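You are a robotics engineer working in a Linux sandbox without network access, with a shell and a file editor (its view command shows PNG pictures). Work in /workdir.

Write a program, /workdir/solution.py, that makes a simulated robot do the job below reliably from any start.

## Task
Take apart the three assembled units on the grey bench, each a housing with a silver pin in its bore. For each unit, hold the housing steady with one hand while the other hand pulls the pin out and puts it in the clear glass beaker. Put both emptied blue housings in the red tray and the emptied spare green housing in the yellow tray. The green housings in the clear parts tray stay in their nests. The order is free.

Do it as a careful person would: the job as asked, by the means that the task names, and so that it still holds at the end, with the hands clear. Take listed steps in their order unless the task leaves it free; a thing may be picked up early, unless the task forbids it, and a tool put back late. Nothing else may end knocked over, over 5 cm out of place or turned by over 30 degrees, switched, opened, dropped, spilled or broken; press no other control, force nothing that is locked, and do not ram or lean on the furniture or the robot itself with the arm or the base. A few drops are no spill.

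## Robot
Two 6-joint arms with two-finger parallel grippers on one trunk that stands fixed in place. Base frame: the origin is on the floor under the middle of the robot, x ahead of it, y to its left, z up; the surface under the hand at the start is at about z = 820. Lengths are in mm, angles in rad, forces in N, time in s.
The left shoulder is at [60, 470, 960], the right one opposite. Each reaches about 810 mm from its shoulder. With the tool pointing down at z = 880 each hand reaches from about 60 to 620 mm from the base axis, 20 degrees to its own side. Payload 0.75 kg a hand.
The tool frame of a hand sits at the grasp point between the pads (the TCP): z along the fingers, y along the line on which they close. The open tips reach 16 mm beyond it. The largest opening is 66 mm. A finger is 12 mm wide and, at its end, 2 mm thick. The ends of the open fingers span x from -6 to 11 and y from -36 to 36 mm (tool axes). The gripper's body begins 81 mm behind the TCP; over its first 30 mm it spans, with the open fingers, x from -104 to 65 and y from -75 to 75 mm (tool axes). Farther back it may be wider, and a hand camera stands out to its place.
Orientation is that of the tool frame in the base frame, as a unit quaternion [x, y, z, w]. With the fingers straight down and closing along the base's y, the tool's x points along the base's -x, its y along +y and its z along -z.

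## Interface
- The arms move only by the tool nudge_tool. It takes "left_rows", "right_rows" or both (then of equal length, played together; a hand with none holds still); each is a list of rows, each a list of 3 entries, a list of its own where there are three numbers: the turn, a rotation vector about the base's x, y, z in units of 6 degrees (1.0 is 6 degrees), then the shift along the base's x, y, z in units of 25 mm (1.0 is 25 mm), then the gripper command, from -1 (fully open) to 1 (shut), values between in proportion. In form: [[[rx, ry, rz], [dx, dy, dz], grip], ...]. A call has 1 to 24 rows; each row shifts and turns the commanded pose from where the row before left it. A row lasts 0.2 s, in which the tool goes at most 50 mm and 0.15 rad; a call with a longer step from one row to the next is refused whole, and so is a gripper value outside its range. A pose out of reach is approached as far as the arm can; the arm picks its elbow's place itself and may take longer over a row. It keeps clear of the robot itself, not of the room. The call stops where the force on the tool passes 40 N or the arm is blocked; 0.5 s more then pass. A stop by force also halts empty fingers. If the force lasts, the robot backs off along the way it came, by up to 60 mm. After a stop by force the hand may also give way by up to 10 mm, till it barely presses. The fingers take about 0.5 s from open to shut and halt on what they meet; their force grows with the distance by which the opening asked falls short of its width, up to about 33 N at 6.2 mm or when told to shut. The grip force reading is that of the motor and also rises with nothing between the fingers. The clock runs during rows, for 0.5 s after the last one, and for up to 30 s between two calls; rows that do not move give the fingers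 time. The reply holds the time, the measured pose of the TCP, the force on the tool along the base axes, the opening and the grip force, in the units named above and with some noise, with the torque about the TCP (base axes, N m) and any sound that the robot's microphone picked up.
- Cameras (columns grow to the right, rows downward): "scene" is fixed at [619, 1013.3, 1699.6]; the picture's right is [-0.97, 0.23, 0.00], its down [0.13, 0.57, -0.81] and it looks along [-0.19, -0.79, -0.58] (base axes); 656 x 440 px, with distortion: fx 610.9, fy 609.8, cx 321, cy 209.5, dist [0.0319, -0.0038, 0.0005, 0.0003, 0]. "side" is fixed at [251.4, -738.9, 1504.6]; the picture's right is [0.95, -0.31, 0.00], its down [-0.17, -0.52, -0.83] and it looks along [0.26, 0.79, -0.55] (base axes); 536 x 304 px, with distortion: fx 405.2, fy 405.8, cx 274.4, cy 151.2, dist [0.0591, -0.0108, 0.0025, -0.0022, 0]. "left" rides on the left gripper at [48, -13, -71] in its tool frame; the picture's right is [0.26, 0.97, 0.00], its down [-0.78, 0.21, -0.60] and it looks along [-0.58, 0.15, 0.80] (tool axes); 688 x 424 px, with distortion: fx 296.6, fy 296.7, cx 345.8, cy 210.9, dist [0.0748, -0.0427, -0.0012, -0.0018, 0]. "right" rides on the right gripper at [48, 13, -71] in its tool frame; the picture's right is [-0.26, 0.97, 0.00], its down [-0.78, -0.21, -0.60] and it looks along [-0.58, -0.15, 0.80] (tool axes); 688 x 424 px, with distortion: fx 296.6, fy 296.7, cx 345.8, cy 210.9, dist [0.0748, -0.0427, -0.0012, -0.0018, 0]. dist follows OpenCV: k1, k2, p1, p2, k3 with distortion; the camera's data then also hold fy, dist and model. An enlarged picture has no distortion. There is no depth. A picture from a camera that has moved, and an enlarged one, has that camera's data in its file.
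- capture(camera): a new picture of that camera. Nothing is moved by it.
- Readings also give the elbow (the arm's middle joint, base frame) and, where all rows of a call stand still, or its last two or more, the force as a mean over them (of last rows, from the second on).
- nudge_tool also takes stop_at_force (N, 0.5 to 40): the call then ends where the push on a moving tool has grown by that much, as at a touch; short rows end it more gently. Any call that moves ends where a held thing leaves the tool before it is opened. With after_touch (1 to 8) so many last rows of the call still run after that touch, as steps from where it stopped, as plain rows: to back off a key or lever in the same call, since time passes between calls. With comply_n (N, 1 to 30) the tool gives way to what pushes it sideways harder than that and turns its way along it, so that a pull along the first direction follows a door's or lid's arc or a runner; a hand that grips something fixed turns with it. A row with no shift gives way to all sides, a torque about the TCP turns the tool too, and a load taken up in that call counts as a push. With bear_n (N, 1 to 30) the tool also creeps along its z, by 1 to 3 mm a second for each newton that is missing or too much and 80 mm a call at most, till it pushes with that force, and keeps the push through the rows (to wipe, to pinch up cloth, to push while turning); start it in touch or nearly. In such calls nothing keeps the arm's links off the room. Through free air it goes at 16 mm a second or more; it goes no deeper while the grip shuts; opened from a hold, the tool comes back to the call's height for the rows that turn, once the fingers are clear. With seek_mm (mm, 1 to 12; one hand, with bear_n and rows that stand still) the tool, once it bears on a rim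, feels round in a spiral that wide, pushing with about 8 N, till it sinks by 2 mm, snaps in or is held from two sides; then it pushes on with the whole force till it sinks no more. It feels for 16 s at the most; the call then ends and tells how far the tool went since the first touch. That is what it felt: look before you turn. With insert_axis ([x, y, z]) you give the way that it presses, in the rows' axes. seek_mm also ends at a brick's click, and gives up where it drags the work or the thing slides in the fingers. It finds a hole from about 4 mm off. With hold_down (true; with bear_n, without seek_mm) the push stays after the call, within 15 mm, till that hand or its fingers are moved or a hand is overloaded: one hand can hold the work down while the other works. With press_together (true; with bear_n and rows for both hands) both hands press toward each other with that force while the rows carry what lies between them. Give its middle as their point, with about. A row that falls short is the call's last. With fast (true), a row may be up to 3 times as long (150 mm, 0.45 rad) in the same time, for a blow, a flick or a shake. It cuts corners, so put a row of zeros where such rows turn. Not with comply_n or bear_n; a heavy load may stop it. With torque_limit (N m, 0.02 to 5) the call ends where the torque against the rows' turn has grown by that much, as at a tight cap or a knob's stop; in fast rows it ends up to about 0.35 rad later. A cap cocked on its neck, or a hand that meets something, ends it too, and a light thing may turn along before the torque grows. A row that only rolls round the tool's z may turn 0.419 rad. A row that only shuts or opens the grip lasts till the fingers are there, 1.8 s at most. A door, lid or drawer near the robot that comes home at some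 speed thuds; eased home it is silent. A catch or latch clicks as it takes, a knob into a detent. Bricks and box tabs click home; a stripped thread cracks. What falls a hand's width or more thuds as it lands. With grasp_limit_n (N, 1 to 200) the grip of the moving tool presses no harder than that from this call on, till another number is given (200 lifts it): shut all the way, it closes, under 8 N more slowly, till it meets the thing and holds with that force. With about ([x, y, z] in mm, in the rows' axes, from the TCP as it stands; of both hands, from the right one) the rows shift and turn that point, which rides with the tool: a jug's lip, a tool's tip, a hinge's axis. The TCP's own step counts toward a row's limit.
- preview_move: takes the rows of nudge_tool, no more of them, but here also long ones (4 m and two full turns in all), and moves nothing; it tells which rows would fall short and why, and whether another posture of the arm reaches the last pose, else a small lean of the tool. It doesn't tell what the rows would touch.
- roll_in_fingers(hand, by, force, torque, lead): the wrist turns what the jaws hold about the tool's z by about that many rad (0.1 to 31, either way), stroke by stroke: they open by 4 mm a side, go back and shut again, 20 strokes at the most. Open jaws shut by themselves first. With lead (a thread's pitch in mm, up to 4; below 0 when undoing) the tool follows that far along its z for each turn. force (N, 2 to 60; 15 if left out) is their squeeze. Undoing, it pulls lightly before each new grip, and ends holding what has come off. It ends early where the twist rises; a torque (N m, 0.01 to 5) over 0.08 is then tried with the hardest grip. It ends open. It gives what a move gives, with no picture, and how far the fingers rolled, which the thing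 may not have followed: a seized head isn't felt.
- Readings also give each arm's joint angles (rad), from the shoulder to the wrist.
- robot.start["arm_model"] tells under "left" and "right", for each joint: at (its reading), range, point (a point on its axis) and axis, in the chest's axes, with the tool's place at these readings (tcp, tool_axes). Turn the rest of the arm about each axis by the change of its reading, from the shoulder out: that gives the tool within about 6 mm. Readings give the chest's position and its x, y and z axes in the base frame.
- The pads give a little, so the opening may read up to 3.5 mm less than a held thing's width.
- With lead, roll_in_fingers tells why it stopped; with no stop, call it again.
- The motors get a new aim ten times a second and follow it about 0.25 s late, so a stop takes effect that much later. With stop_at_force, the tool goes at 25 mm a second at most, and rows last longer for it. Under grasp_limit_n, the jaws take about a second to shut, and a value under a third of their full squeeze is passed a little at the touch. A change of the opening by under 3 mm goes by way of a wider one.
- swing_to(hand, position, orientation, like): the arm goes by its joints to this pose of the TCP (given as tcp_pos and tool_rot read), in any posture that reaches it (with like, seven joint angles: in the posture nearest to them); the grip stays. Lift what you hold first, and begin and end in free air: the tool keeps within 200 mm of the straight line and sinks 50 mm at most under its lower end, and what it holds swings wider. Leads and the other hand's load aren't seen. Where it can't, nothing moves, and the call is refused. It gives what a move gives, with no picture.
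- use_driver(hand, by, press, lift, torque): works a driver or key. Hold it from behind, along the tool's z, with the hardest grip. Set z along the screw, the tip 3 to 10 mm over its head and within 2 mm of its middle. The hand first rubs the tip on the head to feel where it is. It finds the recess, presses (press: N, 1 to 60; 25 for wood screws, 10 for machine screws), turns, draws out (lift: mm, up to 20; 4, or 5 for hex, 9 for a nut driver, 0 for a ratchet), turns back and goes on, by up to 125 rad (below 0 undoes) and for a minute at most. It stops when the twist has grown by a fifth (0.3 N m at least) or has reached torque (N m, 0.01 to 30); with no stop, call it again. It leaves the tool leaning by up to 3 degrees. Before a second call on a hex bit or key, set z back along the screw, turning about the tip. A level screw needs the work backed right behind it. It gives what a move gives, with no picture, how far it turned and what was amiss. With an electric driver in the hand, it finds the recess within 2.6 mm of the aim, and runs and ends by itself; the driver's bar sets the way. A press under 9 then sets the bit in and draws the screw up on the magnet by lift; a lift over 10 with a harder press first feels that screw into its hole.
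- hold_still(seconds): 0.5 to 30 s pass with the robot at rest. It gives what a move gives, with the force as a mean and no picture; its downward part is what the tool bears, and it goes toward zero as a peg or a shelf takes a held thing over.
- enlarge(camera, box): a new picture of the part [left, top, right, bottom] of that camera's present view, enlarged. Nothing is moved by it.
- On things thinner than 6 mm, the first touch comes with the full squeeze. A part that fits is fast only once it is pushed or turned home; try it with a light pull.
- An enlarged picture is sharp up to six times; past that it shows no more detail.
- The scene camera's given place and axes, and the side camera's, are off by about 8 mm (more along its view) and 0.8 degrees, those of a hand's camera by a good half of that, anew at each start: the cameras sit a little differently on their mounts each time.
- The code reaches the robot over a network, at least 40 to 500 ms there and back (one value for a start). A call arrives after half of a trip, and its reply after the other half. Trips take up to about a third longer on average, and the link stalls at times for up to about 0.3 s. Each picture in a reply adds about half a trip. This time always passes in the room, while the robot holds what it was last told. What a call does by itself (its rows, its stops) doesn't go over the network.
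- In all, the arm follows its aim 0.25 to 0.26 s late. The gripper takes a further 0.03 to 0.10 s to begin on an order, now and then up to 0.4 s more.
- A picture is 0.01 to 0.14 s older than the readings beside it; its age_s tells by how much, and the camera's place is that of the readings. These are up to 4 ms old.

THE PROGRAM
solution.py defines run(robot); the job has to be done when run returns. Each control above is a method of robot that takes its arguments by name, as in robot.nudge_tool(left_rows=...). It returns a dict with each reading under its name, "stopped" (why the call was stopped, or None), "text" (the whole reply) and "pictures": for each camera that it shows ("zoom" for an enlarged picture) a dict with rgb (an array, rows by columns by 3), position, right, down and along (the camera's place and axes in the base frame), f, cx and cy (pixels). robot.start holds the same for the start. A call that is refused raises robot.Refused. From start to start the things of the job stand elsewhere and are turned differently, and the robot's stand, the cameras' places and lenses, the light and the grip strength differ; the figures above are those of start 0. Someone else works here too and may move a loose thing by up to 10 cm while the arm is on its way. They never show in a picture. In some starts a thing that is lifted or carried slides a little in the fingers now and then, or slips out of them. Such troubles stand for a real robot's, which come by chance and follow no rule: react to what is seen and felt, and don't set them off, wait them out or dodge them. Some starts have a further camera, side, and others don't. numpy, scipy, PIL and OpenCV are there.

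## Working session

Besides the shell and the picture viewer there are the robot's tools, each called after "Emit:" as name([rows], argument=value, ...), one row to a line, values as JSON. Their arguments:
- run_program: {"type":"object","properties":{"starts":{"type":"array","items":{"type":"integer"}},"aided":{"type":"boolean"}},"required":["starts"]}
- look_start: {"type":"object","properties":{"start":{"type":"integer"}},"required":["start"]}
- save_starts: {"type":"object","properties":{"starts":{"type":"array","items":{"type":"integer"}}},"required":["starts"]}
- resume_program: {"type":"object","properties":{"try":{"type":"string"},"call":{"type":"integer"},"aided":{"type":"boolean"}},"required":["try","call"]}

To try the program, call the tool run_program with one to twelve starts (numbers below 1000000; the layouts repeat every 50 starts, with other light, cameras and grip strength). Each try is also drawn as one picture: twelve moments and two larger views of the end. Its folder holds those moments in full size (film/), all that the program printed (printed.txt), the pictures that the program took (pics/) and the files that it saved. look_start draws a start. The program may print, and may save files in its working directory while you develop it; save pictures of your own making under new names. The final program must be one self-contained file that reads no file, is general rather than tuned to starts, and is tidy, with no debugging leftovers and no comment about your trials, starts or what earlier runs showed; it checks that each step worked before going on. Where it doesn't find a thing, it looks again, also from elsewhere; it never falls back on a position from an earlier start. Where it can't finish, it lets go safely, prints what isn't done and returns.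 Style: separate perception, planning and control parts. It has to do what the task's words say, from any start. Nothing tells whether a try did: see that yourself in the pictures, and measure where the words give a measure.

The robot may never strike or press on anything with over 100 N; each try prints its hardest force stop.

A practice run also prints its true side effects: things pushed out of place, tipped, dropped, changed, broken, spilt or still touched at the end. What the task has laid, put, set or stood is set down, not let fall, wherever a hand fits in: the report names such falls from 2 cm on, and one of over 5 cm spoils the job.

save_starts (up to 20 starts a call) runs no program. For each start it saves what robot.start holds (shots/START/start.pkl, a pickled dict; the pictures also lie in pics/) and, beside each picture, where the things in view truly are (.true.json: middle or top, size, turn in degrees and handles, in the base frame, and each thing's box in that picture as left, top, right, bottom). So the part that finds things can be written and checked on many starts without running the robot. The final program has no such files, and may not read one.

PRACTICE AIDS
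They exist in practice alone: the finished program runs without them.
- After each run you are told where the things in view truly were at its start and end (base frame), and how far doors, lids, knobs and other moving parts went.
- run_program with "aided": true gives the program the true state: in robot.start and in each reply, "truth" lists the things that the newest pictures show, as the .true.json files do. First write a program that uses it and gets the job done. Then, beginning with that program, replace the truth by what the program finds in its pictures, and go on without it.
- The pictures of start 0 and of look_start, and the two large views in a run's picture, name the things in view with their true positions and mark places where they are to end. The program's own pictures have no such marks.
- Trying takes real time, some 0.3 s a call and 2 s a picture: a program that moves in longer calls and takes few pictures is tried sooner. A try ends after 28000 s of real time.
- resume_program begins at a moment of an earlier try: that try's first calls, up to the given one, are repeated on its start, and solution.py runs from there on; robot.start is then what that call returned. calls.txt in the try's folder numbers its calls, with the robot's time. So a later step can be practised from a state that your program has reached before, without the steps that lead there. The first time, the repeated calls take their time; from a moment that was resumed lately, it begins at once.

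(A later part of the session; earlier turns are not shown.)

```bash
cd /workdir && cat src/b_perc.py src/c_glass.py
```

```text
# ======================================================================================
# Perception: pictures
# ======================================================================================

NEAREST = 12.0  # what is closer to a camera's plane than this is out of its field


class View:
    """A white-balanced picture, its lens, and the camera model that tells where it was taken."""

    def __init__(self, picture, camera):
        self.camera = camera
        self.posture = None  # of the arm that carries the camera
        self.image = white_balanced(picture["rgb"])
        self.size = np.array(self.image.shape[1::-1])
        self.f = picture["f"]
        self.lens = np.array([[self.f, 0, picture["cx"]],
                              [0, picture.get("fy", self.f), picture["cy"]], [0, 0, 1.0]])
        self.distortion = np.array(picture.get("dist", np.zeros(5)), float)
        axes = np.array([picture["right"], picture["down"], picture["along"]], float).T
        self.stated = Pose(np.array(picture["position"], float), Rotation.from_matrix(axes).as_matrix())
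        brightest = self.image.max(2)
        black = (brightest < 88) & (brightest - self.image.min(2) < 8 + 0.15 * brightest)
        self.hidden = self.nearly_hidden = np.zeros(black.shape, bool)
        self.hide(ndimage.binary_opening(black, np.ones((7, 7))))  # the robot is nearly black

    def hide(self, mask):
        self.hidden = self.hidden | mask
        self.nearly_hidden = ndimage.binary_dilation(self.hidden, iterations=4)

    def covered_by(self, parts):
        """The mask of convex parts that are given in the camera's frame."""
        mask = np.zeros(self.hidden.shape, np.uint8)
        for part in parts:
            edges = np.linspace(part[:, None], part[None], 7).reshape(-1, 3) if len(part) < 30 else part
            outline = silhouette(edges) * np.diag(self.lens)[:2] + self.lens[:2, 2]
            cv2.fillConvexPoly(mask, np.round(outline).astype(np.int32), 1)
        return mask > 0

    @property
    def pose(self):
        return self.camera.viewpoint(self, self.camera.errors)

    def pixels(self, points, pose=None):
        """Where world points appear; those behind the camera or far outside its field at -1e4."""
        local = (pose or self.pose).local(points)
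        flat = local[..., :2] / np.maximum(local[..., 2:], 1e-3)
        x, y = flat[..., 0], flat[..., 1]
        square = x * x + y * y
        k1, k2, p1, p2, k3 = self.distortion
        radial = 1 + square * (k1 + square * (k2 + square * k3))
        bent = np.stack([x * radial + 2 * p1 * x * y + p2 * (square + 2 * x * x),
                         y * radial + p1 * (square + 2 * y * y) + 2 * p2 * x * y], -1)
        return np.where(square[..., None] < 2.2, bent * np.diag(self.lens)[:2] + self.lens[:2, 2], -1e4)

    def flatten(self, pixels):
        """Pixels as undistorted coordinates on the plane one unit before the camera."""
        pixels = np.asarray(pixels, float).reshape(-1, 1, 2)
        return cv2.undistortPoints(pixels, self.lens, self.distortion).reshape(-1, 2)

    def on_level(self, pixel, z):
        """Where the ray of a pixel meets the level z."""
        pose = self.pose
        ray = pose.R @ np.r_[self.flatten(pixel)[0], 1.0]
        return pose.p + ray * (z - pose.p[2]) / min(ray[2], -1e-3)

    def scale_at(self, point):
        """Pixels per mm at a world point."""
        return self.f / max(self.pose.local(point)[2], 1.0)

    def shows(self, pixels):
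        """Which of these pixels lie in the picture and are not hidden by the robot or its load."""
        inside = ((pixels > 1) & (pixels < self.size - 2)).all(-1)
        return inside & (sample(self.nearly_hidden, pixels) < 0.5)


def white_balanced(rgb):
    """The picture scaled so that its grey parts, mostly the bench, are (150, 150, 150)."""
    image = np.asarray(rgb, np.float32)
    few = image[::4, ::4].reshape(-1, 3)
    high, low = few.max(1), few.min(1)
    grey = few[(high > 75) & (high < 240) & (high - low < 0.33 * high)]
    return image * (150 / np.median(grey, 0)) if len(grey) > 100 else image


def sample(picture, pixels):
    """Bilinear values of a one-channel picture; zero outside it."""
    return ndimage.map_coordinates(picture, [pixels[..., 1], pixels[..., 0]], np.float32, order=1)


def colour_score(image, colour):
    """Positive on things of this colour; it passes zero at their edge."""
    red, green, blue = np.moveaxis(image, -1, 0)
    if colour == "blue":
        return blue - 1.3 * np.maximum(red, green) - 8
    if colour == "green":
        return np.minimum(green - 1.45 * red - 12, 3 * (green - blue) + 10)
    if colour == "red":
        return red - 1.5 * np.maximum(green, blue) - 8
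    return np.minimum(red, 1.15 * green) - 1.6 * blue - 8


def edge_of(mask, score):
    """The sub-pixel points on the mask's border at which the score passes zero."""
    points = []
    for dy, dx in ((1, 0), (0, 1)):
        height, width = mask.shape[0] - dy, mask.shape[1] - dx
        first, second = score[:height, :width], score[dy:, dx:]
        y, x = np.nonzero((mask[:height, :width] != mask[dy:, dx:]) & (first * second < 0))
        share = first[y, x] / (first[y, x] - second[y, x])
        points.append(np.c_[x + dx * share, y + dy * share])
    return np.vstack(points)


def thinned(points, count):
    return points[np.linspace(0, len(points) - 1, min(count, len(points))).astype(int)]


def silhouette(points):
    """The convex outline of points in a camera's frame, on the plane one unit before it."""
    points = points[points[:, 2] > min(NEAREST, np.median(points[:, 2]))]
    flat = points[:, :2] / np.maximum(points[:, 2:], 1.0)
    return flat[cv2.convexHull((flat * 1000).astype(np.float32), returnPoints=False).ravel()]


def outside_by(outline, points):
    """The signed distance of points from a convex outline."""
    edges = np.roll(outline, -1, 0) - outline
    normals = edges[:, ::-1] * [1, -1] / np.maximum(np.hypot(*edges.T), 1e-12)[:, None]
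    return (points @ normals.T - (normals * outline).sum(1)).max(1)


@dataclass(eq=False)
class Blob:
    middle: np.ndarray
    area: int
    edge: np.ndarray  # flattened, without the stretches that the robot or the border cuts


def find_blobs(view, colour):
    score = colour_score(view.image, colour)
    labels, _ = ndimage.label(ndimage.binary_closing(score > 0) | (score > 0))
    blobs = []
    for label, window in enumerate(ndimage.find_objects(labels), 1):
        window = tuple(slice(max(0, span.start - 2), span.stop + 2) for span in window)
        mask = labels[window] == label
        if mask.sum() < 60:
            continue
        mask = ndimage.binary_fill_holes(mask)
        corner = np.array([window[1].start, window[0].start])
        edge = edge_of(mask, score[window]) + corner
        edge = edge[view.shows(edge)]
        if len(edge) >= 24:
            blobs.append(Blob(np.argwhere(mask).mean(0)[::-1] + corner, int(mask.sum()), view.flatten(edge)))
    return blobs


class Sighting:
    """The pose at which the silhouette of some convex parts fits edge points of one view.

    Points that an occluder, a convex part given in the same frame, may explain are left out.
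    """

    def __init__(self, view, parts, edge, pose, occluder=None, grain=0.17):
        self.view, self.parts, self.occluder, self.pose = view, parts, occluder, pose
        self.camera = view.pose
        self.edge = self.used = thinned(edge, 160)
        self.distance = length(pose.p - self.camera.p)
        self.noise = max(0.4 / view.f, grain / self.distance)
        self.swell = 0.0  # blur makes a whole outline a little too wide or too narrow

    def misfit(self, pose, swell):
        relative = self.camera.inverse() @ pose
        gaps = [outside_by(silhouette(relative.place(part)), self.used) for part in self.parts]
        return np.min(gaps, 0) / self.noise - swell

    def gaps(self):
        """How far each edge point lies outside the outline, in mm."""
        return self.misfit(self.pose, self.swell) * self.noise * self.distance

    def refine(self, spread, errors, rounds=5):
        """Fit within the spread of (turn, shift), allowing for each of these errors (mm) in turn."""
        start, change = self.pose, np.zeros(7)
        for error in errors:
            if self.occluder is not None:
                outline = silhouette(self.camera.local(self.pose.place(self.occluder)))
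                free = outside_by(outline, self.edge) > 3 * self.noise
                self.used = self.edge[free] if free.sum() > 12 else self.edge
            scale = max(1.5, error / self.distance / self.noise)
            change = solve(lambda x: self.misfit(start.varied(x[1:]), x[0]), np.r_[1.0, spread],
                           [scale], change, rounds)
            self.pose, self.swell = start.varied(change[1:]), change[0]
        return self

    @property
    def agreement(self):
        """The share of the edge that lies on the outline."""
        return float(np.mean(np.abs(self.misfit(self.pose, self.swell)) < 2.5))

    @property
    def spill(self):
        """The share of the edge that lies outside the outline, which no shadow or label explains."""
        return float(np.mean(self.misfit(self.pose, self.swell) > 4))

    @property
    def coverage(self):
        """The share of the whole outline that the edge confirms."""
        outline = silhouette(self.camera.local(self.pose.place(np.vstack(self.parts))))
        offsets = self.used[np.abs(self.misfit(self.pose, self.swell)) < 2.5] - outline.mean(0)
        offsets = offsets @ np.linalg.inv(np.linalg.cholesky(np.cov(outline.T) + 1e-12 * np.eye(2))).T
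        sectors = np.bincount(np.floor(np.arctan2(*offsets.T) / np.pi * 8).astype(int) % 16, minlength=16)
        return float(np.mean(sectors >= 2))

    @property
    def convincing(self):
        return self.coverage > 0.5 and self.agreement > 0.5 and self.spill < 0.15

    def as_measurement(self):
        """(W, b) such that W @ change + b is the fit's whitened misfit for a change of the pose."""
        misfit, jacobian = slopes(lambda x: self.misfit(self.pose.varied(x[1:]), x[0]),
                                  np.r_[self.swell, np.zeros(6)])
        rows = np.c_[jacobian, misfit] * np.sqrt(robust_weights(misfit, 1.5))[:, None]
        triangle = np.linalg.qr(np.vstack([rows, np.r_[1.0, np.zeros(6), self.swell]]), "r")
        return triangle[1:7, 1:7], triangle[1:7, 7]


def fit_blob(view, blob, colour, occluder, spread, level=BENCH):
    """The best fit of an upright housing or tray to a blob, whatever its place and yaw."""
    size = 20 if colour in TRAY_FOR else 60
    x, y, _ = view.on_level(blob.middle, level + size / 2.5)
    fits = [Sighting(view, SOLIDS[colour], blob.edge, standing(x, y, yaw, level), occluder)
            .refine([1e-3, 1e-3, 90, 150, 150, 1e-3], (size, size / 5), rounds=3) for yaw in (0, 45, 90, 135)]
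    best = min(fits, key=lambda fit: np.log1p(np.abs(fit.misfit(fit.pose, fit.swell)) / 3).mean())
    return best.refine([spread[0], spread[1], 90, 150, 150, spread[5]], (size / 5, size / 15, 0))


# ---- The hand cameras' true place on the hands, from the fingers in their pictures ----

def finger_end(sign):
    """The last 35 mm of a fully open finger, in the tool frame."""
    half = FULL_OPENING / 2
    return np.vstack([box((-1.3, 8.7), sign * (half + np.array([0, 1.65])), [TIPS[2]]),
                      box((-13.2, 16.1), sign * (half + np.array([3.1, 15.9])), [TIPS[2] - 35])])


def fit_mount(views, nominal):
    """The camera's pose in the tool frame, and how well it fits, from views with open fingers.

    The fingers stay put while the background changes, so the brightest of several views shows them
    on a light ground.
    """
    view = views[0]
    score = 95 - np.max([other.image.max(2) for other in views], 0)
    labels, _ = ndimage.label(ndimage.binary_opening(score > 0, iterations=2))
    large = np.bincount(labels.ravel()) > 6000
    large[0] = False
    mask = ndimage.binary_dilation(large[labels], iterations=3) & (score > 0)
    edge = edge_of(ndimage.binary_fill_holes(mask), score)
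    fingers, tips = [], []
    for sign in (-1, 1):
        end, root = view.pixels(finger_end(sign).reshape(2, 4, 3).mean(1), nominal)
        near = edge[np.linalg.norm(edge - end, axis=1) < 80]
        if len(near) < 40:
            return nominal, 0.0
        tip = near[np.argmax(near @ (end - root))]
        tips.append((finger_end(sign)[:4].mean(0), tip))
        fingers.append((finger_end(sign),
                        view.flatten(thinned(edge[np.linalg.norm(edge - tip, axis=1) < 90], 150))))

    def tip_misfit(change):
        return np.concatenate([view.pixels(point, nominal.varied(change)) - tip for point, tip in tips]) / 4

    def misfit(change):
        camera = nominal.varied(change)
        return np.concatenate([outside_by(silhouette(camera.local(finger)), points)
                               for finger, points in fingers]) * view.f / 0.3

    spread = [0.3] * 3 + [3.5] * 3
    change = solve(tip_misfit, spread, (10,))
    change = solve(misfit, spread, (20, 6, 2), change, rounds=8)
    return nominal.varied(change), float(np.mean(np.abs(misfit(change)) < 2))


# ---- The beaker: its rim shows as a thin dark ring ----

RIM = circle(BEAKER_RIM, BEAKER_HEIGHT, 72)


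def ridge(inner, middle, outer):
    """How much darker a spot is than both of its neighbours, as a share of their brightness."""
    ground = np.minimum(inner, outer)
    return np.where(np.minimum(ground, middle) > 0, np.clip((ground - middle) / (ground + 15), -0.1, None), 0)


def ring_scores(view, xs, ys, z, radii, contrast):
    """A contrast between rings of these radii, averaged round each place of a level 1 mm grid."""
    border = int(max(radii)) + 2
    wide = [np.arange(axis[0] - border, axis[-1] + border + 0.5) for axis in (xs, ys)]
    plane = np.stack(np.meshgrid(*wide, [z], indexing="ij"), -1)[:, :, 0]
    level = sample(view.image.mean(2) * ~view.hidden, view.pixels(plane))

    def ring_point(radius, heading):
        x, y = np.round(border + radius * along(heading)[:2]).astype(int)
        return level[x:x + len(xs), y:y + len(ys)]

    return np.mean([np.minimum(contrast(*(ring_point(radius, heading) for radius in radii)), 0.3)
                    for heading in range(0, 360, 9)], 0)


def best_rim_place(views, x_range, y_range):
    """The place that the views together take for the beaker's, and the strength of their vote."""
    xs, ys = np.arange(*x_range), np.arange(*y_range)
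    slack = 1 if len(views) == 1 else 7
    scores = [ring_scores(view, xs, ys, BENCH + BEAKER_HEIGHT, BEAKER_RIM + np.array([-4, 0, 4]), ridge)
              for view in views]
    votes = sum(ndimage.maximum_filter(score, slack) for score in scores)
    row, column = np.unravel_index(np.argmax(ndimage.uniform_filter(votes, slack)), votes.shape)
    return standing(xs[row], ys[column]), float(votes[row, column])


def sight_rim(view, pose, reach, spread):
    """Fit the rim to a dark ring within reach of where this pose puts it; None if there is too little."""
    camera, middle = view.pose, pose.place(BEAKER_HEIGHT * UP)
    scale, (ray, distance) = view.scale_at(middle), (middle - camera.p, length(middle - camera.p))
    on_rim = view.pixels(pose.place(RIM))
    if np.mean(view.shows(on_rim)) < 0.25:
        return None
    grey = ndimage.gaussian_filter(view.image.mean(2), max(0.3, 0.6 * scale)) * ~view.hidden
    tangent = np.roll(on_rim, -1, 0) - np.roll(on_rim, 1, 0)
    across = tangent[:, ::-1] * [1, -1] / np.maximum(np.linalg.norm(tangent, axis=1), 1e-6)[:, None]

    def darkness(pixels, normals):
        return ridge(*(sample(grey, pixels + side * (2.6 * scale + 1) * normals) for side in (-1, 0, 1)))

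    steps = np.arange(-reach, reach + 0.1, 1.0)
    sideways = np.stack(np.meshgrid(steps, steps), -1).reshape(-1, 2) @ camera.R[:, :2].T
    depths = np.arange(-3, 4) * 0.025
    shifts = np.vstack([sideways + depth * ray for depth in depths if abs(depth) * distance <= reach])
    votes = np.minimum(darkness(view.pixels(pose.place(RIM[::2]) + shifts[:, None]), across[::2]), 0.3).mean(1)
    pose = pose.shifted(shifts[np.argmax(votes)])

    lines = view.pixels(pose.place(RIM))[:, None] + np.linspace(-1, 1, 31)[:, None] * (2 * scale + 1) * across[:, None]
    dark = darkness(lines, across[:, None])
    rows, darkest = np.arange(len(RIM)), np.argmax(dark, 1)
    points = lines[rows, darkest]
    found = (dark[rows, darkest] > 0.14) & (darkest % 30 != 0) & view.shows(points)
    if found.sum() < max(18, 0.45 * view.shows(points).sum()):
        return None
    return Sighting(view, [RIM], view.flatten(points[found]), pose, grain=0.35).refine(spread, (1.5, 0))


def find_pin_top(view, middle, expected, taken):
    """The top of a standing pin, a light disc on the level of `middle` and within the beaker's bore.

    The disc nearest to the expected offset is preferred; those at the taken points are passed over.
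    """
    def lighter(face, chamfer, outside):
        return np.clip((np.maximum(face, chamfer) - outside) / (outside + 15), -0.1, 0.2)

    steps = np.arange(-23.0, 24)
    offsets = np.stack(np.meshgrid(steps, steps, indexing="ij"), -1)
    scores = ring_scores(view, middle[0] + steps, middle[1] + steps, middle[2], (10, 11.5, 14.5), lighter)
    scores[np.linalg.norm(offsets, axis=2) > 23] = 0
    for point in taken:
        same = view.on_level(view.pixels(point), middle[2]) - middle
        scores[np.linalg.norm(offsets - same[:2], axis=2) < 9] = 0
    best = np.unravel_index(np.argmax(scores - 0.002 * np.linalg.norm(offsets - expected, axis=2)), scores.shape)
    return middle + np.r_[offsets[best], 0] if scores[best] > 0.1 else None
```

```bash
cd /workdir && cat src/d_world.py
```

```text
# ======================================================================================
# Perception: the scene and the robot's own errors, estimated together
# ======================================================================================

FIXED_CAMERA_DOUBT = np.array([0.8] * 3 + [10.0] * 3)
JOINT_DOUBT = np.array([1.0, 1.0, 1.3, 3.0, 2.5, 3.0])
STAND_DOUBT = np.array([3.0] * 3)
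SLACK_DOUBT = np.array([0.3] * 3 + [1.2] * 3)
ANYWHERE = np.array([0.3, 0.3, 60.0, 100.0, 100.0, 0.7])
NUDGED = np.array([1.0, 1.0, 3.0, 3.0, 3.0, 1.2])
JOLTED = np.array([0.0, 0.0, 0.0, 8.0, 8.0, 0.0])
SHAPE_DOUBT = {"housing": np.array([0.4] * 3 + [0.3] * 3), "other": np.array([0.3] * 3 + [0.8] * 3)}


class FixedCamera:
    def __init__(self, picture):
        self.errors = np.zeros(6)
        self.overview = View(picture, self)

    @staticmethod
    def viewpoint(view, errors):
        return view.stated.varied(errors)


class Arm:
    """An arm as it truly is. Its errors are six joint offsets, a shift of its stand, and a slack
    at the tool that holds only near the present posture."""

    def __init__(self, name, shoulder):
        self.name, self.side = name, SIDES[name]
        self.linkage = Linkage(shoulder)
        self.errors = np.zeros(15)
        self.posture = None  # as read
        self.mount = None  # the camera in the tool frame
        self.opening = FULL_OPENING
        self.load = None

    def pose_at(self, posture, errors=None):
        errors = self.errors if errors is None else errors
        return self.linkage.tool(posture + errors[:6]).shifted(errors[6:9]).varied(errors[9:])

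    def posture_for(self, pose):
        return self.linkage.posture(pose.varied(-self.errors[9:]).shifted(-self.errors[6:9])) - self.errors[:6]

    @property
    def pose(self):
        return self.pose_at(self.posture)

    def viewpoint(self, view, errors):
        return self.pose_at(view.posture, errors) @ self.mount

    def hide_fingers(self, view):
        """The fingers mirror the colours round them, so their dark tone alone does not mark them."""
        view.hide(view.covered_by([self.mount.local(part + [0, sign * self.opening / 2, 0])
                                   for sign in (-1, 1) for part in finger_parts(sign)]))

    def hide_load(self, view):
        mask = view.covered_by([self.mount.local(self.load.grip.place(part)) for part in self.load.parts])
        view.hide(ndimage.binary_dilation(mask, iterations=4))


class Thing:
    """A housing or tray, named by its colour, or the beaker."""

    def __init__(self, kind, pose):
        self.kind, self.base, self.errors = kind, pose, np.zeros(6)
        self.with_pin = kind in TRAY_FOR
        self.carried = False
        self.seen_in = None  # the last view that agreed with it
        self.measured_in = None  # the last one that showed enough to measure it

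    def __str__(self):
        return self.kind + {"beaker": "", "red": " tray", "yellow": " tray"}.get(self.kind, " housing")

    @property
    def pose(self):
        return self.base.varied(self.errors)

    @property
    def footing(self):
        """Its pose without the estimate's tilt."""
        pose = self.pose
        return standing(*pose.p[:2], pose.yaw, pose.p[2])

    @property
    def occluder(self):
        return PIN_SOLID[self.kind] if self.with_pin else None


@dataclass(eq=False)
class Load:
    """What a hand carries, at `grip` in its tool frame: a housing, or else the pin of one of this colour."""
    colour: str
    grip: Pose
    housing: Thing = None

    @property
    def parts(self):
        return SOLIDS[self.colour] if self.housing else [PIN_SOLID[self.colour]]

    @property
    def width(self):
        return 2 * (BOSS_RADIUS[self.colour] if self.housing else PIN_RADIUS)


@dataclass(eq=False)
class DroppedPin:
    """A pin in the beaker, at an offset from its axis."""
    colour: str
    offset: np.ndarray
    seen: bool = False


class Estimator:
    """A Kalman filter over the errors of cameras, arms and things."""

    def __init__(self):
        self.slots = {}
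        self.covariance = np.zeros((0, 0))

    def enrol(self, owner, spread):
        self.slots[owner] = len(self.covariance) + np.arange(len(spread))
        self.covariance = np.pad(self.covariance, (0, len(spread)))
        self.loosen(owner, spread)

    def loosen(self, owner, spread, keep=1.0):
        """Keep only a share of what is known of an owner's errors, and add this spread."""
        slot, keep = self.slots[owner], keep * np.ones(len(spread))
        owner.errors *= keep
        self.covariance[slot] *= keep[:, None]
        self.covariance[:, slot] *= keep
        self.covariance[slot, slot] += np.square(spread)

    def linked(self, view, thing):
        """The slots and errors that bear on a view of a thing, and the relative pose they give."""
        camera, split = view.camera, len(view.camera.errors)

        def relative(errors):
            return camera.viewpoint(view, errors[:split]).inverse() @ thing.base.varied(errors[split:])

        return np.r_[self.slots[camera], self.slots[thing]], np.r_[camera.errors, thing.errors], relative

    def doubt(self, view, thing):
        """The spread of a thing's turn and shift as it should appear in a view."""
        slots, errors, relative = self.linked(view, thing)
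        camera, expected = view.pose, thing.pose
        _, jacobian = slopes(lambda x: expected.change_to(camera @ relative(x)), errors)
        return np.sqrt(np.diag(jacobian @ self.covariance[np.ix_(slots, slots)] @ jacobian.T))

    def update(self, thing, sighting, gate=25.0):
        """Take a sighting in, unless it contradicts what is known."""
        slots, prior, relative = self.linked(sighting.view, thing)
        weights, offset = sighting.as_measurement()
        shape = weights * SHAPE_DOUBT["housing" if thing.kind in TRAY_FOR else "other"]
        errors = prior
        for _ in range(3):
            misfit, jacobian = slopes(
                lambda x: weights @ sighting.pose.change_to(sighting.camera @ relative(x)) + offset, errors)
            surprise = jacobian @ (errors - prior) - misfit
            cross = self.covariance[:, slots] @ jacobian.T
            trust = np.linalg.inv(jacobian @ cross[slots] + shape @ shape.T + np.eye(6))
            change = cross @ trust @ surprise
            errors = prior + change[slots]
        if surprise @ trust @ surprise > gate:
            return False
        for owner, slot in self.slots.items():
            owner.errors += change[slot]
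        self.covariance -= cross @ trust @ cross.T
        thing.seen_in = thing.measured_in = sighting.view
        return True


class World:
    """What is known of the robot and of the things of the job."""

    def __init__(self, start):
        self.estimator = Estimator()
        self.things = []
        self.dropped = []  # the pins in the beaker
        self.row = None  # the middle of the units as they stood at first
        self.cameras = {name: FixedCamera(picture) for name, picture in start["pictures"].items()
                        if name not in SIDES}
        self.arms = {name: Arm(name, np.add(start["chest position"], start["arm_model"][name]["point"][1]))
                     for name in SIDES}
        for camera in self.cameras.values():
            self.estimator.enrol(camera, FIXED_CAMERA_DOUBT)
        for arm in self.arms.values():
            self.estimator.enrol(arm, np.r_[JOINT_DOUBT, STAND_DOUBT, SLACK_DOUBT])

    def all_of(self, *kinds):
        return [thing for thing in self.things if thing.kind in kinds]

    def the(self, kind):
        if not self.all_of(kind):
            raise Setback(f"the {Thing(kind, None)} was not found")
        return self.all_of(kind)[0]

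    def missing(self):
        """The kinds of which too few have been found."""
        return [kind for kind, count in {**HOW_MANY, "beaker": 1}.items() if len(self.all_of(kind)) < count]

    def waiting(self):
        """The housings that are neither in a hand nor done with."""
        return [housing for housing in self.all_of(*TRAY_FOR) if not housing.carried and (
            housing.with_pin or not any(lies_in(housing, tray) for tray in self.all_of(TRAY_FOR[housing.kind])))]

    def other(self, arm):
        return next(other for other in self.arms.values() if other is not arm)

    def add(self, kind, pose):
        thing = Thing(kind, pose)
        self.things.append(thing)
        self.estimator.enrol(thing, ANYWHERE)
        return thing

    def put(self, thing, pose, spread):
        thing.base = pose
        self.estimator.loosen(thing, spread, keep=0.0)

    def arm_moved(self, arm, posture):
        """The slack measured in one posture fades with the distance from it."""
        if arm.posture is not None:
            change = arm.linkage.tool(arm.posture).change_to(arm.linkage.tool(posture))
            keep = np.exp(-length(change[:3]) / 60 - length(change[3:]) / 400)
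            self.estimator.loosen(arm, np.r_[np.zeros(9), SLACK_DOUBT * np.sqrt(1 - keep ** 2)],
                                  np.r_[np.ones(9), np.full(6, keep)])
        arm.posture = posture

    def observe(self, view):
        """Follow the things that a view shows, also those that are new or have been moved."""
        if view.camera in self.arms.values() and view.camera.load:
            view.camera.hide_load(view)
        blobs = {colour: find_blobs(view, colour) for colour in HOW_MANY}
        for colour in HOW_MANY:
            for thing in self.all_of(colour):
                if not thing.carried:
                    self.follow(view, thing, blobs[colour])
        for colour in HOW_MANY:
            for blob in sorted(blobs[colour], key=lambda blob: -blob.area):
                self.identify(view, blob, colour)
        for beaker in self.all_of("beaker"):
            self.follow_beaker(view, beaker)

    def follow(self, view, thing, blobs):
        """Fit a thing where it is expected; the blobs that it explains are taken off the list."""
        corners = view.pose.local(thing.pose.place(np.vstack(SOLIDS[thing.kind])))
        corners = corners[corners[:, 2] > NEAREST]
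        if len(corners) < 30:
            return
        doubt = self.estimator.doubt(view, thing)
        error = 2 * length(doubt[3:]) + 1
        own = [blob for blob in blobs if
               outside_by(silhouette(corners), view.flatten(blob.middle))[0] < error / corners[:, 2].mean()]
        if not own:
            return
        edge = np.vstack([blob.edge for blob in own])
        sighting = Sighting(view, SOLIDS[thing.kind], edge, thing.pose, thing.occluder)
        sighting.refine(2 * doubt + 0.3, (error, error / 3, 0))
        if sighting.spill > 0.15:
            return
        if sighting.agreement > 0.35 and sighting.coverage > 0.2 and self.estimator.update(thing, sighting):
            thing.seen_in = view
        elif np.mean(Sighting(view, SOLIDS[thing.kind], edge, thing.pose).gaps() > error) < 0.03:
            thing.seen_in = view
        else:
            return
        blobs[:] = [blob for blob in blobs if blob not in own]

    def identify(self, view, blob, colour):
        """Take an unexplained blob for a thing that has been moved, or for one not seen before."""
        place = view.on_level(blob.middle, BENCH + 10)
        is_housing = colour in TRAY_FOR
        full = FLANGE_LENGTH * FLANGE_WIDTH if is_housing else TRAY_WIDTH * TRAY_LENGTH
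        if not in_work_area(place) or not 0.1 < blob.area / view.scale_at(place) ** 2 / full < 2.6:
            return
        unseen = [thing for thing in self.all_of(colour) if thing.seen_in is not view and not thing.carried]
        thing = min(unseen, key=lambda thing: length(thing.pose.p - place), default=None)
        is_new = len(self.all_of(colour)) < HOW_MANY[colour] and not (is_housing and place[0] > TWO_HANDED_REACH)
        if thing is None or length(thing.pose.p - place) > (65 if is_new else 150):
            if not is_new:
                return
            thing = None
        occluder = thing.occluder if thing else PIN_SOLID.get(colour)
        spread = 2 * self.estimator.doubt(view, thing) + 0.5 if thing else np.array([2, 2, 0, 0, 0, 15.0])
        sighting = fit_blob(view, blob, colour, occluder, spread)
        if not sighting.convincing:
            return
        thing = thing or self.add(colour, standing(*sighting.pose.p[:2], sighting.pose.yaw))
        if abs(wrap(sighting.pose.yaw - thing.pose.yaw)) > 90:
            sighting.pose = sighting.pose @ standing(0, 0, 180, 0)
        self.accept(thing, sighting)

    def accept(self, thing, sighting):
        """Take in a trusted sighting; if it contradicts what is known, the thing has been moved."""
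        if not self.estimator.update(thing, sighting):
            old, new = thing.footing, standing(*sighting.pose.p[:2], sighting.pose.yaw, thing.pose.p[2])
            for housing in self.all_of(*TRAY_FOR):
                if TRAY_FOR[housing.kind] == thing.kind and lies_in(housing, thing):
                    self.put(housing, new @ old.inverse() @ housing.footing, 3 * NUDGED)
            self.put(thing, new, ANYWHERE)
            self.estimator.update(thing, sighting, gate=60.0)

    def follow_beaker(self, view, beaker):
        doubt = self.estimator.doubt(view, beaker)
        reach = min(20, 2.5 * length(doubt[3:]) + 3)
        sighting = sight_rim(view, beaker.pose, reach, np.r_[2 * doubt[:2] + 0.3, 1e-3, 2 * doubt[3:] + 2])
        if sighting and sighting.agreement > 0.7:
            self.estimator.update(beaker, sighting)

    def find_beaker(self, views):
        """Search the whole bench; views from several sides leave no room for a false match."""
        place, vote = best_rim_place(views, *WORK_AREA)
        if vote < 0.2:
            return
        beaker = (self.all_of("beaker") or [self.add("beaker", place)])[0]
        self.put(beaker, place, np.array([0.3, 0.3, 1e-3, 5, 5, 0.7]))
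        for view in views:
            self.follow_beaker(view, beaker)

    def follow_dropped(self, view):
        """Find where the pins stand in the beaker, from a close view that has measured its rim."""
        beaker, taken = self.the("beaker").pose, []
        for pin in self.dropped:
            top = find_pin_top(view, beaker.place((BEAKER_FLOOR + PIN_LENGTH[pin.colour]) * UP), pin.offset, taken)
            pin.seen = top is not None
            if pin.seen:
                pin.offset = (top - beaker.p)[:2]
                taken.append(top)


def in_work_area(point):
    return all(low < value < high for value, (low, high) in zip(point, WORK_AREA))


def lies_in(housing, tray):
    return rectangle_gap(tray.footing.local([housing.pose.p]), TRAY_WIDTH, TRAY_LENGTH, 12)[0] < -15
```

```bash
cd /workdir && cat src/e_plan.py
```

```text
# ======================================================================================
# Planning: room to move
# ======================================================================================

LOWEST_JOINTS = np.array([-170.0, -90.0, 14.0, -168.0, 8.0, -172.0])
HIGHEST_JOINTS = np.array([170.0, 80.5, 163.0, 168.0, 124.0, 172.0])
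CLUTTER_HEIGHT = 68.0  # of the switch boxes and plugs that stand beside the trays
BARE_AHEAD, BARE_ASIDE = 125.0, 255.0  # how far from the units' middle the bench is free of them
EXTENT = {"blue": (29, 24, 57), "green": (29, 24, 48), "beaker": (40, 40, 95),
          "red": (63, 95, 35), "yellow": (63, 95, 35)}
TRAVEL_GAP = 22.0


def skin(corners, spacing):
    """Points spread over the surface of a convex part."""
    points = []
    for first, second, third in corners[ConvexHull(corners).simplices]:
        count = int(max(length(second - first), length(third - first), length(third - second)) / spacing * 1.5) + 1
        points += [first + (i * (second - first) + j * (third - first)) / count
                   for i in range(count + 1) for j in range(count + 1 - i)]
    points = np.vstack([corners, points])
    return points[np.unique(np.round(points / spacing), axis=0, return_index=True)[1]]


@functools.lru_cache(maxsize=None)
def hand_skin(side):
    """Surface points of a shut hand in the tool frame, and which way each moves as it opens."""
    parts = [(skin(part, 9.0), 0) for part in body_parts(side)]
    parts += [(skin(part, spacing), sign)
              for sign in (-1, 1) for part, spacing in zip(finger_parts(sign), (3.5, 8.0))]
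    return (np.vstack([points for points, _ in parts]),
            np.concatenate([np.full(len(points), sign) for points, sign in parts]))


def hand_points(arm, opening):
    points, signs = hand_skin(arm.side)
    return points + np.outer(signs, [0, opening / 2, 0])


FOREARM_SKIN = np.vstack([circle(30.0, z, 10) for z in np.arange(0, FOREARM + 30, 20)])
HOUSING_SKIN = {colour: np.vstack([skin(part, 6.0) for part in SOLIDS[colour]]) for colour in TRAY_FOR}
PIN_SKIN = {colour: skin(PIN_SOLID[colour], 6.0) for colour in TRAY_FOR}


def load_skin(load):
    return load.grip.place((HOUSING_SKIN if load.housing else PIN_SKIN)[load.colour])


def arm_cloud(arm, posture, opening):
    """The hand and forearm, ready for distance queries."""
    forearm = arm.linkage.forearm(posture + arm.errors[:6]).place(FOREARM_SKIN)
    return cKDTree(np.vstack([arm.pose_at(posture).place(hand_points(arm, opening)), forearm]))


def thing_gap(thing, points):
    """The least distance of points, given in a thing's frame, from its walls and top."""
    def prism(sideways, top):
        above = points[:, 2] - top
        return (np.hypot(np.maximum(sideways, 0), np.maximum(above, 0))
                + np.minimum(np.maximum(sideways, above), 0)).min()

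    radius = np.hypot(points[:, 0], points[:, 1])
    if thing.kind == "beaker":
        return prism(np.maximum(BEAKER_BORE - radius, radius - BEAKER_SPOUT), BEAKER_HEIGHT + 1)
    if thing.kind not in TRAY_FOR:
        inset = TRAY_TAPER * np.clip(1 - points[:, 2] / TRAY_HEIGHT, 0, 1) + 1
        return prism(np.abs(rectangle_gap(points, TRAY_WIDTH, TRAY_LENGTH, 12) + inset) - 1.5, TRAY_HEIGHT)
    return min(prism(rectangle_gap(points, FLANGE_LENGTH, FLANGE_WIDTH, 8), FLANGE_HEIGHT),
               prism(radius - BOSS_RADIUS[thing.kind], BOSS_HEIGHT[thing.kind]),
               prism(radius - PIN_RADIUS, PIN_LENGTH[thing.kind] * thing.with_pin))


def allowed(posture, spare=4.0):
    return bool(np.all(posture > LOWEST_JOINTS + spare) and np.all(posture < HIGHEST_JOINTS - spare / 2))


def strain(posture):
    """Grows as the elbow or the wrist comes close to straight, where the arm is hard to steer."""
    return max(0, 38 - posture[2]) / 10 + max(0, 28 - posture[4]) / 10 + abs(posture[3]) / 200


def straight(arm, poses, step=12.0):
    """The postures that take the fingertips along straight lines from the first pose to the last."""
    postures = []
    for start, end in zip(poses, poses[1:]):
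        tips = start.place(TIPS)
        shift, rotation = end.place(TIPS) - tips, turn_between(start.R, end.R)
        count = int(max(length(shift), 3 * length(rotation)) / step) + 1
        postures += [arm.posture_for(start.turned(share * rotation, tips).shifted(share * shift))
                     for share in np.arange(1, count + 1) / count]
    return postures


class Room:
    """The space that one arm has among the things and, if asked, beside the other arm."""

    def __init__(self, world, arm, without=(), beside_other=False):
        self.arm, self.row = arm, world.row
        self.things = [(thing, thing.footing) for thing in world.things
                       if thing not in without and not thing.carried]
        self.trays = [tray.footing for tray in world.all_of(*TRAY_FOR.values())]
        other = world.other(arm)
        self.partner = arm_cloud(other, other.posture, other.opening) if beside_other else None

    def gap(self, pose, opening, load=None, airborne=False):
        """The hand's clearance, up to 30. Unless airborne, its fingertips and load may be on the bench."""
        own = hand_points(self.arm, opening)
        points = pose.place(own if load is None else np.vstack([own, load]))
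        heights = points[:, 2] if airborne else points[:len(own)][own[:, 2] < -25, 2]
        gaps = [30.0, heights.min() - BENCH]
        if self.partner is not None:
            gaps.append(self.partner.query(points, distance_upper_bound=30)[0].min())
        low = points[points[:, 2] < BENCH + BEAKER_HEIGHT + 30]
        for thing, footing in self.things:
            local = footing.local(low)
            close = (np.abs(local) < np.add(EXTENT[thing.kind], 30)).all(1)
            if close.any():
                gaps.append(thing_gap(thing, local[close]))
        return min(min(gaps), self.clutter_gap(low))

    def clutter_gap(self, points):
        """Away from the units and outside the trays, the bench is not known to be bare."""
        if self.row is not None:
            ahead, aside = (points[:, :2] - self.row).T
            points = points[(ahead > BARE_AHEAD) & (np.abs(aside) > BARE_ASIDE)]
        for tray in self.trays if len(points) else ():
            points = points[rectangle_gap(tray.local(points), TRAY_WIDTH, TRAY_LENGTH, 12) > 15]
        return points[:, 2].min(initial=np.inf) - BENCH - CLUTTER_HEIGHT

    def effort(self, poses):
        """The arm's strain in these poses; infinite if one of them is out of reach."""
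        postures = [self.arm.posture_for(pose) for pose in poses]
        return max(map(strain, postures)) if all(map(allowed, postures)) else np.inf

    def cost(self, poses, opening, least, load=None):
        """The strain and risk of a straight path; infinite if out of reach or with less than the least gap."""
        if self.effort(poses) == np.inf or self.gap(poses[-1], opening, load) < least:
            return np.inf
        postures = [self.arm.posture_for(poses[0])] + straight(self.arm, poses, 20.0)
        if not all(map(allowed, postures)) or np.abs(np.diff(postures, axis=0)).max() > 35:
            return np.inf
        narrowest = np.inf
        for posture in postures[::-1]:
            narrowest = min(narrowest, self.gap(self.arm.pose_at(posture), opening, load))
            if narrowest < least:
                return np.inf
        return max(map(strain, postures)) + max(0, least + 8 - narrowest) / 4


def parked(arm):
    """A posture in which the arm hides nothing and is in nobody's way."""
    return np.array([-55.0 * arm.side, -20.0, 108.0, 0.0, 85.0, 0.0])


def route(world, arm, goal):
    """Postures that take the arm through free air to a goal posture."""
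    room = Room(world, arm, beside_other=True)
    load = load_skin(arm.load) if arm.load else None

    def gap(posture):
        return room.gap(arm.pose_at(posture), arm.opening, load, airborne=True)

    def between(start, end):
        points = [arm.pose_at(posture).p for posture in np.linspace(start, end, 6)]
        distance = np.linalg.norm(np.diff(points, axis=0), axis=1).sum()
        return list(np.linspace(start, end, int(max(distance / 28, np.abs(end - start).max() / 5)) + 2)[1:])

    def raised(posture, angle):
        return [posture - [0, angle, 0, 0, 0, 0]] if angle else []

    needed = min(TRAVEL_GAP, gap(arm.posture) - 2, gap(goal) - 2)
    best = (-np.inf, None)
    for detour in ([], [parked(arm)]):
        for first, last in ((0, 0), (0, 8), (8, 0), (8, 8), (16, 16), (26, 26)):
            stops = [arm.posture] + raised(arm.posture, first) + detour + raised(goal, last) + [goal]
            postures = [posture for pair in zip(stops, stops[1:]) for posture in between(*pair)]
            narrowest = min(map(gap, postures))
            if narrowest >= needed:
                return postures
            best = max(best, (narrowest, postures), key=lambda option: option[0])
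    if best[0] < min(6.0, needed - 4):
        raise Setback(f"the {arm.name} arm has no free way")
    return best[1]


# ======================================================================================
# Planning: grips and placements
# ======================================================================================

FLANGE_GRIP, FLANGE_TILT = 15.5, 46.0  # how far before the bore the holder's fingertips stay; its lean
PIN_GRIP = 9.0  # how far below its top a pin is gripped
PIN_TILTS = (42, 47, 52, 57, 62)  # a steeper hand would meet the holder
PIN_OPENING, BOSS_OPENING, RELEASE_OPENING = 46.0, 58.0, 29.5
PULL = 14.0  # how far a pin's foot is lifted above the bore
SPOT_RADIUS, PIN_LEAN = 20.0, 8.0  # a pin's foot is let go this far from the beaker's axis; its lean


@dataclass(eq=False)
class Reach:
    """An arm's way to a thing: tool poses in the frame of the thing's footing. The hand looks from the
    first stop, works at the last, and leaves by way of the exits."""
    arm: Arm
    stops: list
    opening: float
    cost: float
    exits: tuple = ()


def cheapest(options, work_out):
    """The cheapest result of work_out(*details) over (bound, *details); no result costs less than its bound."""
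    best = None
    for bound, *details in sorted(options, key=lambda option: option[0]):
        if bound == np.inf or (best and bound > best.cost - 0.15):
            break
        result = work_out(*details)
        if result and result.cost < (best.cost if best else np.inf):
            best = result
    return best


def hand_pose(point, heading, tilt, at=PADS):
    """The tool with its point `at` on a world point and its fingers leaning toward a heading."""
    axes = turn([0, 0, heading]) @ turn([0, 180 - tilt, 0])
    return Pose(point - axes @ at, axes)


def holding_upright(grip, point, heading):
    """The tool that faces a heading and has what it holds at `grip` upright on a point."""
    held = grip.inverse()
    return standing(*point[:2], heading + 90 - bearing(held.R[:, 1]), point[2]) @ held


def headings(arm, point, widest, step):
    """Headings round the one straight away from the shoulder."""
    return bearing(point - arm.linkage.shoulder) + np.arange(-widest, widest + 1, step)


def approach(room, footing, grasp, opening, extra=0.0, least=6.0):
    """A reach that ends in a grasp pose and starts where the hand's camera shows the thing."""
    ahead = grasp.R[:, 2]
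    near = grasp.shifted(12 * UP - 22 * ahead)
    cost = room.cost([near, grasp], opening, least)
    for lean, back, up in ((16, 70, 25), (16, 40, 65), (6, 85, 20), (6, 20, 80)) if cost < np.inf else ():
        hover = grasp.turned(lean * grasp.R[:, 1], grasp.place(TIPS)).shifted(up * UP - back * ahead)
        if room.cost([hover, near], opening, least + 3) < np.inf:
            return Reach(room.arm, [footing.inverse() @ pose for pose in (hover, near, grasp)], opening, cost + extra)
    return None


def plan_hold(world, arm, unit, footing):
    """The way to pinch one end of the flange, which leaves the pin free for the other hand."""
    room = Room(world, arm, [unit])
    options = []
    for end, skew in itertools.product((0, 180), (0, -7, 7, -13, 13)):
        heading = footing.yaw + end
        if abs(wrap(heading + 90 * arm.side)) < 75:
            tips = footing.p - FLANGE_GRIP * along(heading) + (FLANGE_HEIGHT + 3.5) * UP
            grasp = hand_pose(tips, heading + skew, FLANGE_TILT, TIPS)
            options.append((room.effort([grasp]) + (skew / 10) ** 2, grasp, (skew / 10) ** 2))
    return cheapest(options, lambda grasp, extra: approach(room, footing, grasp, FULL_OPENING, extra))


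def plan_pull(world, arm, unit, footing, hold, tilt_costs):
    """The way to grip the pin near its top and lift it clear of the bore, beside the holder."""
    room = Room(world, arm, [unit])
    holder = arm_cloud(hold.arm, hold.arm.posture_for(footing @ hold.stops[-1]), FLANGE_WIDTH)
    hand = hand_points(arm, PIN_OPENING)
    point = footing.p + (PIN_LENGTH[unit.kind] - PIN_GRIP) * UP

    def crowding(poses):
        gap = min(holder.query(pose.place(hand), distance_upper_bound=21)[0].min() for pose in poses)
        return max(0, 20 - gap) / 3 if gap > 11 else np.inf

    def work_out(grasp, exits, tilt):
        leaving = room.cost([grasp] + exits, 2 * PIN_RADIUS, 6.0, grasp.local(footing.place(PIN_SKIN[unit.kind])))
        reach = approach(room, footing, grasp, PIN_OPENING) if leaving < np.inf else None
        if reach:
            reach.cost = (max(reach.cost, leaving) + tilt_costs[tilt]
                          + crowding([footing @ pose for pose in reach.stops] + exits))
            reach.exits = [footing.inverse() @ pose for pose in exits]
        return reach

    options = []
    for tilt, heading in itertools.product(tilt_costs, headings(arm, point, 48, 12)):
        grasp = hand_pose(point, heading, tilt)
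        lifted = grasp.shifted((BOSS_HEIGHT[unit.kind] + PULL) * UP)
        exits = [lifted, lifted.shifted(35 * UP - 30 * along(heading))]
        effort = room.effort([grasp] + exits)
        if effort < np.inf:
            options.append((effort + tilt_costs[tilt] + crowding([grasp]), grasp, exits, tilt))
    return cheapest(options, work_out)


def free_spots(world, blocked=()):
    """Bearings along the beaker's wall, each with a cost for how tight it is for this pin or the next."""
    def place(spot):
        return SPOT_RADIUS * along(spot)[:2]

    def room(spot, pins):
        return min([7.0] + [length(place(spot) - pin) - 2 * PIN_RADIUS for pin in pins])

    pins, spots = [pin.offset for pin in world.dropped], range(0, 360, 10)
    rooms = {spot: room(spot, pins) for spot in spots if all(abs(wrap(spot - bad)) > 25 for bad in blocked)}
    if len(pins) == 1:
        rooms = {spot: min(own, max(room(last, pins + [0.8 * place(spot)]) for last in spots))
                 for spot, own in rooms.items()}
    costs = {}
    for spot in sorted(rooms, key=rooms.get, reverse=True):
        if len(costs) < 6 and all(abs(wrap(spot - other)) > (15 if pins else 55) for other in costs):
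            costs[spot] = 1.5 * (max(rooms.values()) - rooms[spot])
    return costs


def plan_drop(world, arm, colour, grip, spots, beside_other=False):
    """The way that lowers a pin, held at `grip` in the tool frame, deepest into the beaker.

    The pin leans inward as it is let go: its inner edge lands first and the wall steadies it.
    """
    beaker = world.the("beaker")
    centre = standing(*beaker.pose.p[:2])
    room = Room(world, arm, [beaker], beside_other)
    pin = grip.place(PIN_SKIN[colour])
    fingers = hand_points(arm, RELEASE_OPENING)
    fingers = fingers[fingers[:, 2] > -60]

    def on_spot(spot, heading):
        foot = centre.p + SPOT_RADIUS * along(spot)
        return holding_upright(grip, foot, heading).turned(PIN_LEAN * along(spot - 90), foot)

    def over_rim(heading, lean):
        upright = holding_upright(grip, centre.p + (BEAKER_HEIGHT + 15) * UP, heading)
        return upright.turned(-lean * upright.R[:, 1], upright.place(PADS))

    def work_out(spot, heading, foot, lean, extra):
        above, down = over_rim(heading, lean), on_spot(spot, heading).shifted(foot * UP)
        inside = down.shifted(max(8, 68 - foot) * UP)
        stops = [above.shifted(8 * UP - 60 * along(heading)), above, inside, down]
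        cost = room.cost(stops, RELEASE_OPENING, 10.0, pin) + extra
        return Reach(arm, [centre.inverse() @ pose for pose in stops], RELEASE_OPENING, cost)

    options = []
    for spot, heading in itertools.product(spots, headings(arm, centre.p, 48, 12)):
        effort = room.effort([on_spot(spot, heading).shifted(68 * UP)])
        if effort == np.inf:
            continue
        points, foot = centre.local(on_spot(spot, heading).place(fingers)), 80.0
        while foot > BEAKER_FLOOR + 2 and thing_gap(beaker, points + (foot - 2) * UP) > 2.5:
            foot -= 2
        for lean in (0, 6, 12):
            extra = spots[spot] + foot / 5 + lean / 8
            options.append((max(effort, room.effort([over_rim(heading, lean)])) + extra,
                            spot, heading, foot, lean, extra))
    return cheapest(options, work_out)


def boss_grasps(arm, housing, tilts):
    point = housing.footing.p + (FLANGE_HEIGHT + 10) * UP
    return [(hand_pose(point, heading, tilt), tilt) for tilt in tilts for heading in headings(arm, point, 60, 20)]


@dataclass(eq=False)
class Parting:
    """How a unit is taken apart; if there is a slide, it first takes the unit to the footing."""
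    unit: Thing
    footing: Pose
    hold: Reach
    pull: Reach
    cost: float
    slide: Reach = None


class PartingPlanner:
    """Chooses the next unit, which hand holds it and which pulls, and where to slide it if need be."""

    def __init__(self, world, spots):
        self.world = world
        self.units = [unit for unit in world.all_of(*TRAY_FOR) if unit.with_pin]
        self.tilt_costs = {}
        for colour, arm in itertools.product({unit.kind for unit in self.units}, world.arms.values()):
            drops = {tilt: plan_drop(world, arm, colour,
                                     hand_pose((PIN_LENGTH[colour] - PIN_GRIP) * UP, 0, tilt).inverse(),
                                     spots) for tilt in PIN_TILTS}
            self.tilt_costs[colour, arm] = {tilt: drop.cost for tilt, drop in drops.items() if drop}

    def next(self):
        in_place = [(0, unit, unit.footing) for unit in self.units]
        return cheapest(in_place, self.at) or self.after_slide()

    def at(self, unit, footing):
        def with_puller(puller):
            hold = plan_hold(self.world, self.world.other(puller), unit, footing)
            pull = hold and plan_pull(self.world, puller, unit, footing, hold, self.tilt_costs[unit.kind, puller])
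            return pull and Parting(unit, footing, hold, pull, hold.cost + pull.cost)

        return cheapest([(min(self.tilt_costs[unit.kind, arm].values(), default=np.inf), arm)
                         for arm in self.world.arms.values()], with_puller)

    def after_slide(self):
        def work_out(unit, goal, effort):
            parting = self.at(unit, goal) if self.free_to_slide(unit, goal) else None
            if parting:
                parting.slide, parting.cost = self.slide_grip(unit, goal), parting.cost + effort
            return parting if parting and parting.slide else None

        options = []
        for unit in self.units:
            start, square = unit.footing, wrap(90 - unit.footing.yaw, 180)
            least = min(min(self.tilt_costs[unit.kind, arm].values(), default=np.inf) for arm in self.world.arms.values())
            for dx, dy, twist in itertools.product((0, -22, -44, 30), (0, -35, 35, -70, 70, -120, 120, -180, 180),
                                                   (square, square - 25, square + 25)):
                effort = length([dx, dy, twist]) / 40
                if start.p[0] + dx > self.world.row[0] - 50:
                    goal = standing(start.p[0] + dx, start.p[1] + dy, start.yaw + twist)
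                    options.append((least + 2.5 + effort, unit, goal, effort))
        return cheapest(options, work_out)

    def free_to_slide(self, unit, goal):
        change = unit.footing.change_to(goal)
        points = np.vstack([unit.footing.varied(share * change).place(HOUSING_SKIN[unit.kind][::3])
                            for share in np.linspace(0.2, 1, 9)])
        return all(thing_gap(thing, thing.footing.local(points)) > 10
                   for thing in self.world.things if thing is not unit)

    def slide_grip(self, unit, goal):
        start = unit.footing

        def work_out(room, grasp):
            reach = approach(room, start, grasp, BOSS_OPENING)
            if reach:
                reach.cost += room.cost([grasp] + [goal @ pose for pose in reach.stops[::-1]], BOSS_OPENING, 6.0)
            return reach

        rooms = [Room(self.world, arm, [unit]) for arm in self.world.arms.values()]
        return cheapest([(room.effort([grasp]) + room.effort([goal @ start.inverse() @ grasp]), room, grasp)
                         for room in rooms for grasp, _ in boss_grasps(room.arm, unit, (15, 30))], work_out)


def plan_set_down(world, arm, housing, grip):
    """The way that sets a housing, held at `grip` in the tool frame, on the floor of its tray."""
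    tray = world.the(TRAY_FOR[housing.kind])
    footing = tray.footing
    room = Room(world, arm, [housing])
    load, opening = grip.place(HOUSING_SKIN[housing.kind]), 2 * BOSS_RADIUS[housing.kind] + 12
    more_to_come = any(not lies_in(other, tray) for other in world.all_of(housing.kind) if other is not housing)

    def work_out(stops):
        return Reach(arm, [footing.inverse() @ pose for pose in stops], opening, room.cost(stops, opening, 5.0, load))

    options = []
    for x, y in itertools.product((0, -14, 14), (-46, 46) if more_to_come else (0, -25, 25, -48, 48)):
        spot = footing.place([x, y, TRAY_FLOOR])
        for heading in headings(arm, spot, 60, 20):
            down = holding_upright(grip, spot, heading)
            stops = [down.shifted((TRAY_HEIGHT + 35) * UP - 25 * along(heading)), down.shifted((TRAY_HEIGHT + 12) * UP), down]
            options.append((room.effort(stops), stops))
    return cheapest(options, work_out)


def plan_pick_up(world, housing):
    """The grip on an empty housing's boss from which its tray can be reached best."""
    tray = world.the(TRAY_FOR[housing.kind])
    for arm in sorted(world.arms.values(), key=lambda arm: length(tray.pose.p - arm.linkage.shoulder)):
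        room = Room(world, arm, [housing])

        @functools.lru_cache(maxsize=None)
        def placing_cost(tilt):
            placing = plan_set_down(world, arm, housing, hand_pose((FLANGE_HEIGHT + 10) * UP, 0, tilt).inverse())
            return placing.cost if placing else np.inf

        def work_out(grasp):
            pick = approach(room, housing.footing, grasp, BOSS_OPENING)
            placing = pick and plan_set_down(world, arm, housing, pick.stops[-1].inverse())
            return placing and Reach(arm, pick.stops, pick.opening, pick.cost + placing.cost)

        best = cheapest([(room.effort([grasp]) + placing_cost(tilt) + 0.3, grasp)
                         for grasp, tilt in boss_grasps(arm, housing, (12, 22, 31, 39))], work_out)
        if best:
            return best
    return None


def plan_put_aside(world, arm):
    """The way that stands a hand's load on a bare place of the bench."""
    room = Room(world, arm, beside_other=True)

    def work_out(stops):
        return Reach(arm, stops, FULL_OPENING, room.cost(stops, FULL_OPENING, 10.0, load_skin(arm.load)))

    options = []
    for ahead, aside in itertools.product((0, -40), range(-200, 201, 40)):
        spot = np.r_[world.row + [ahead, aside], BENCH]
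        for heading in headings(arm, spot, 40, 20):
            down = holding_upright(arm.load.grip, spot, heading)
            options.append((room.effort([down.shifted(70 * UP), down]), [down.shifted(70 * UP), down]))
    return cheapest(options, work_out)
```

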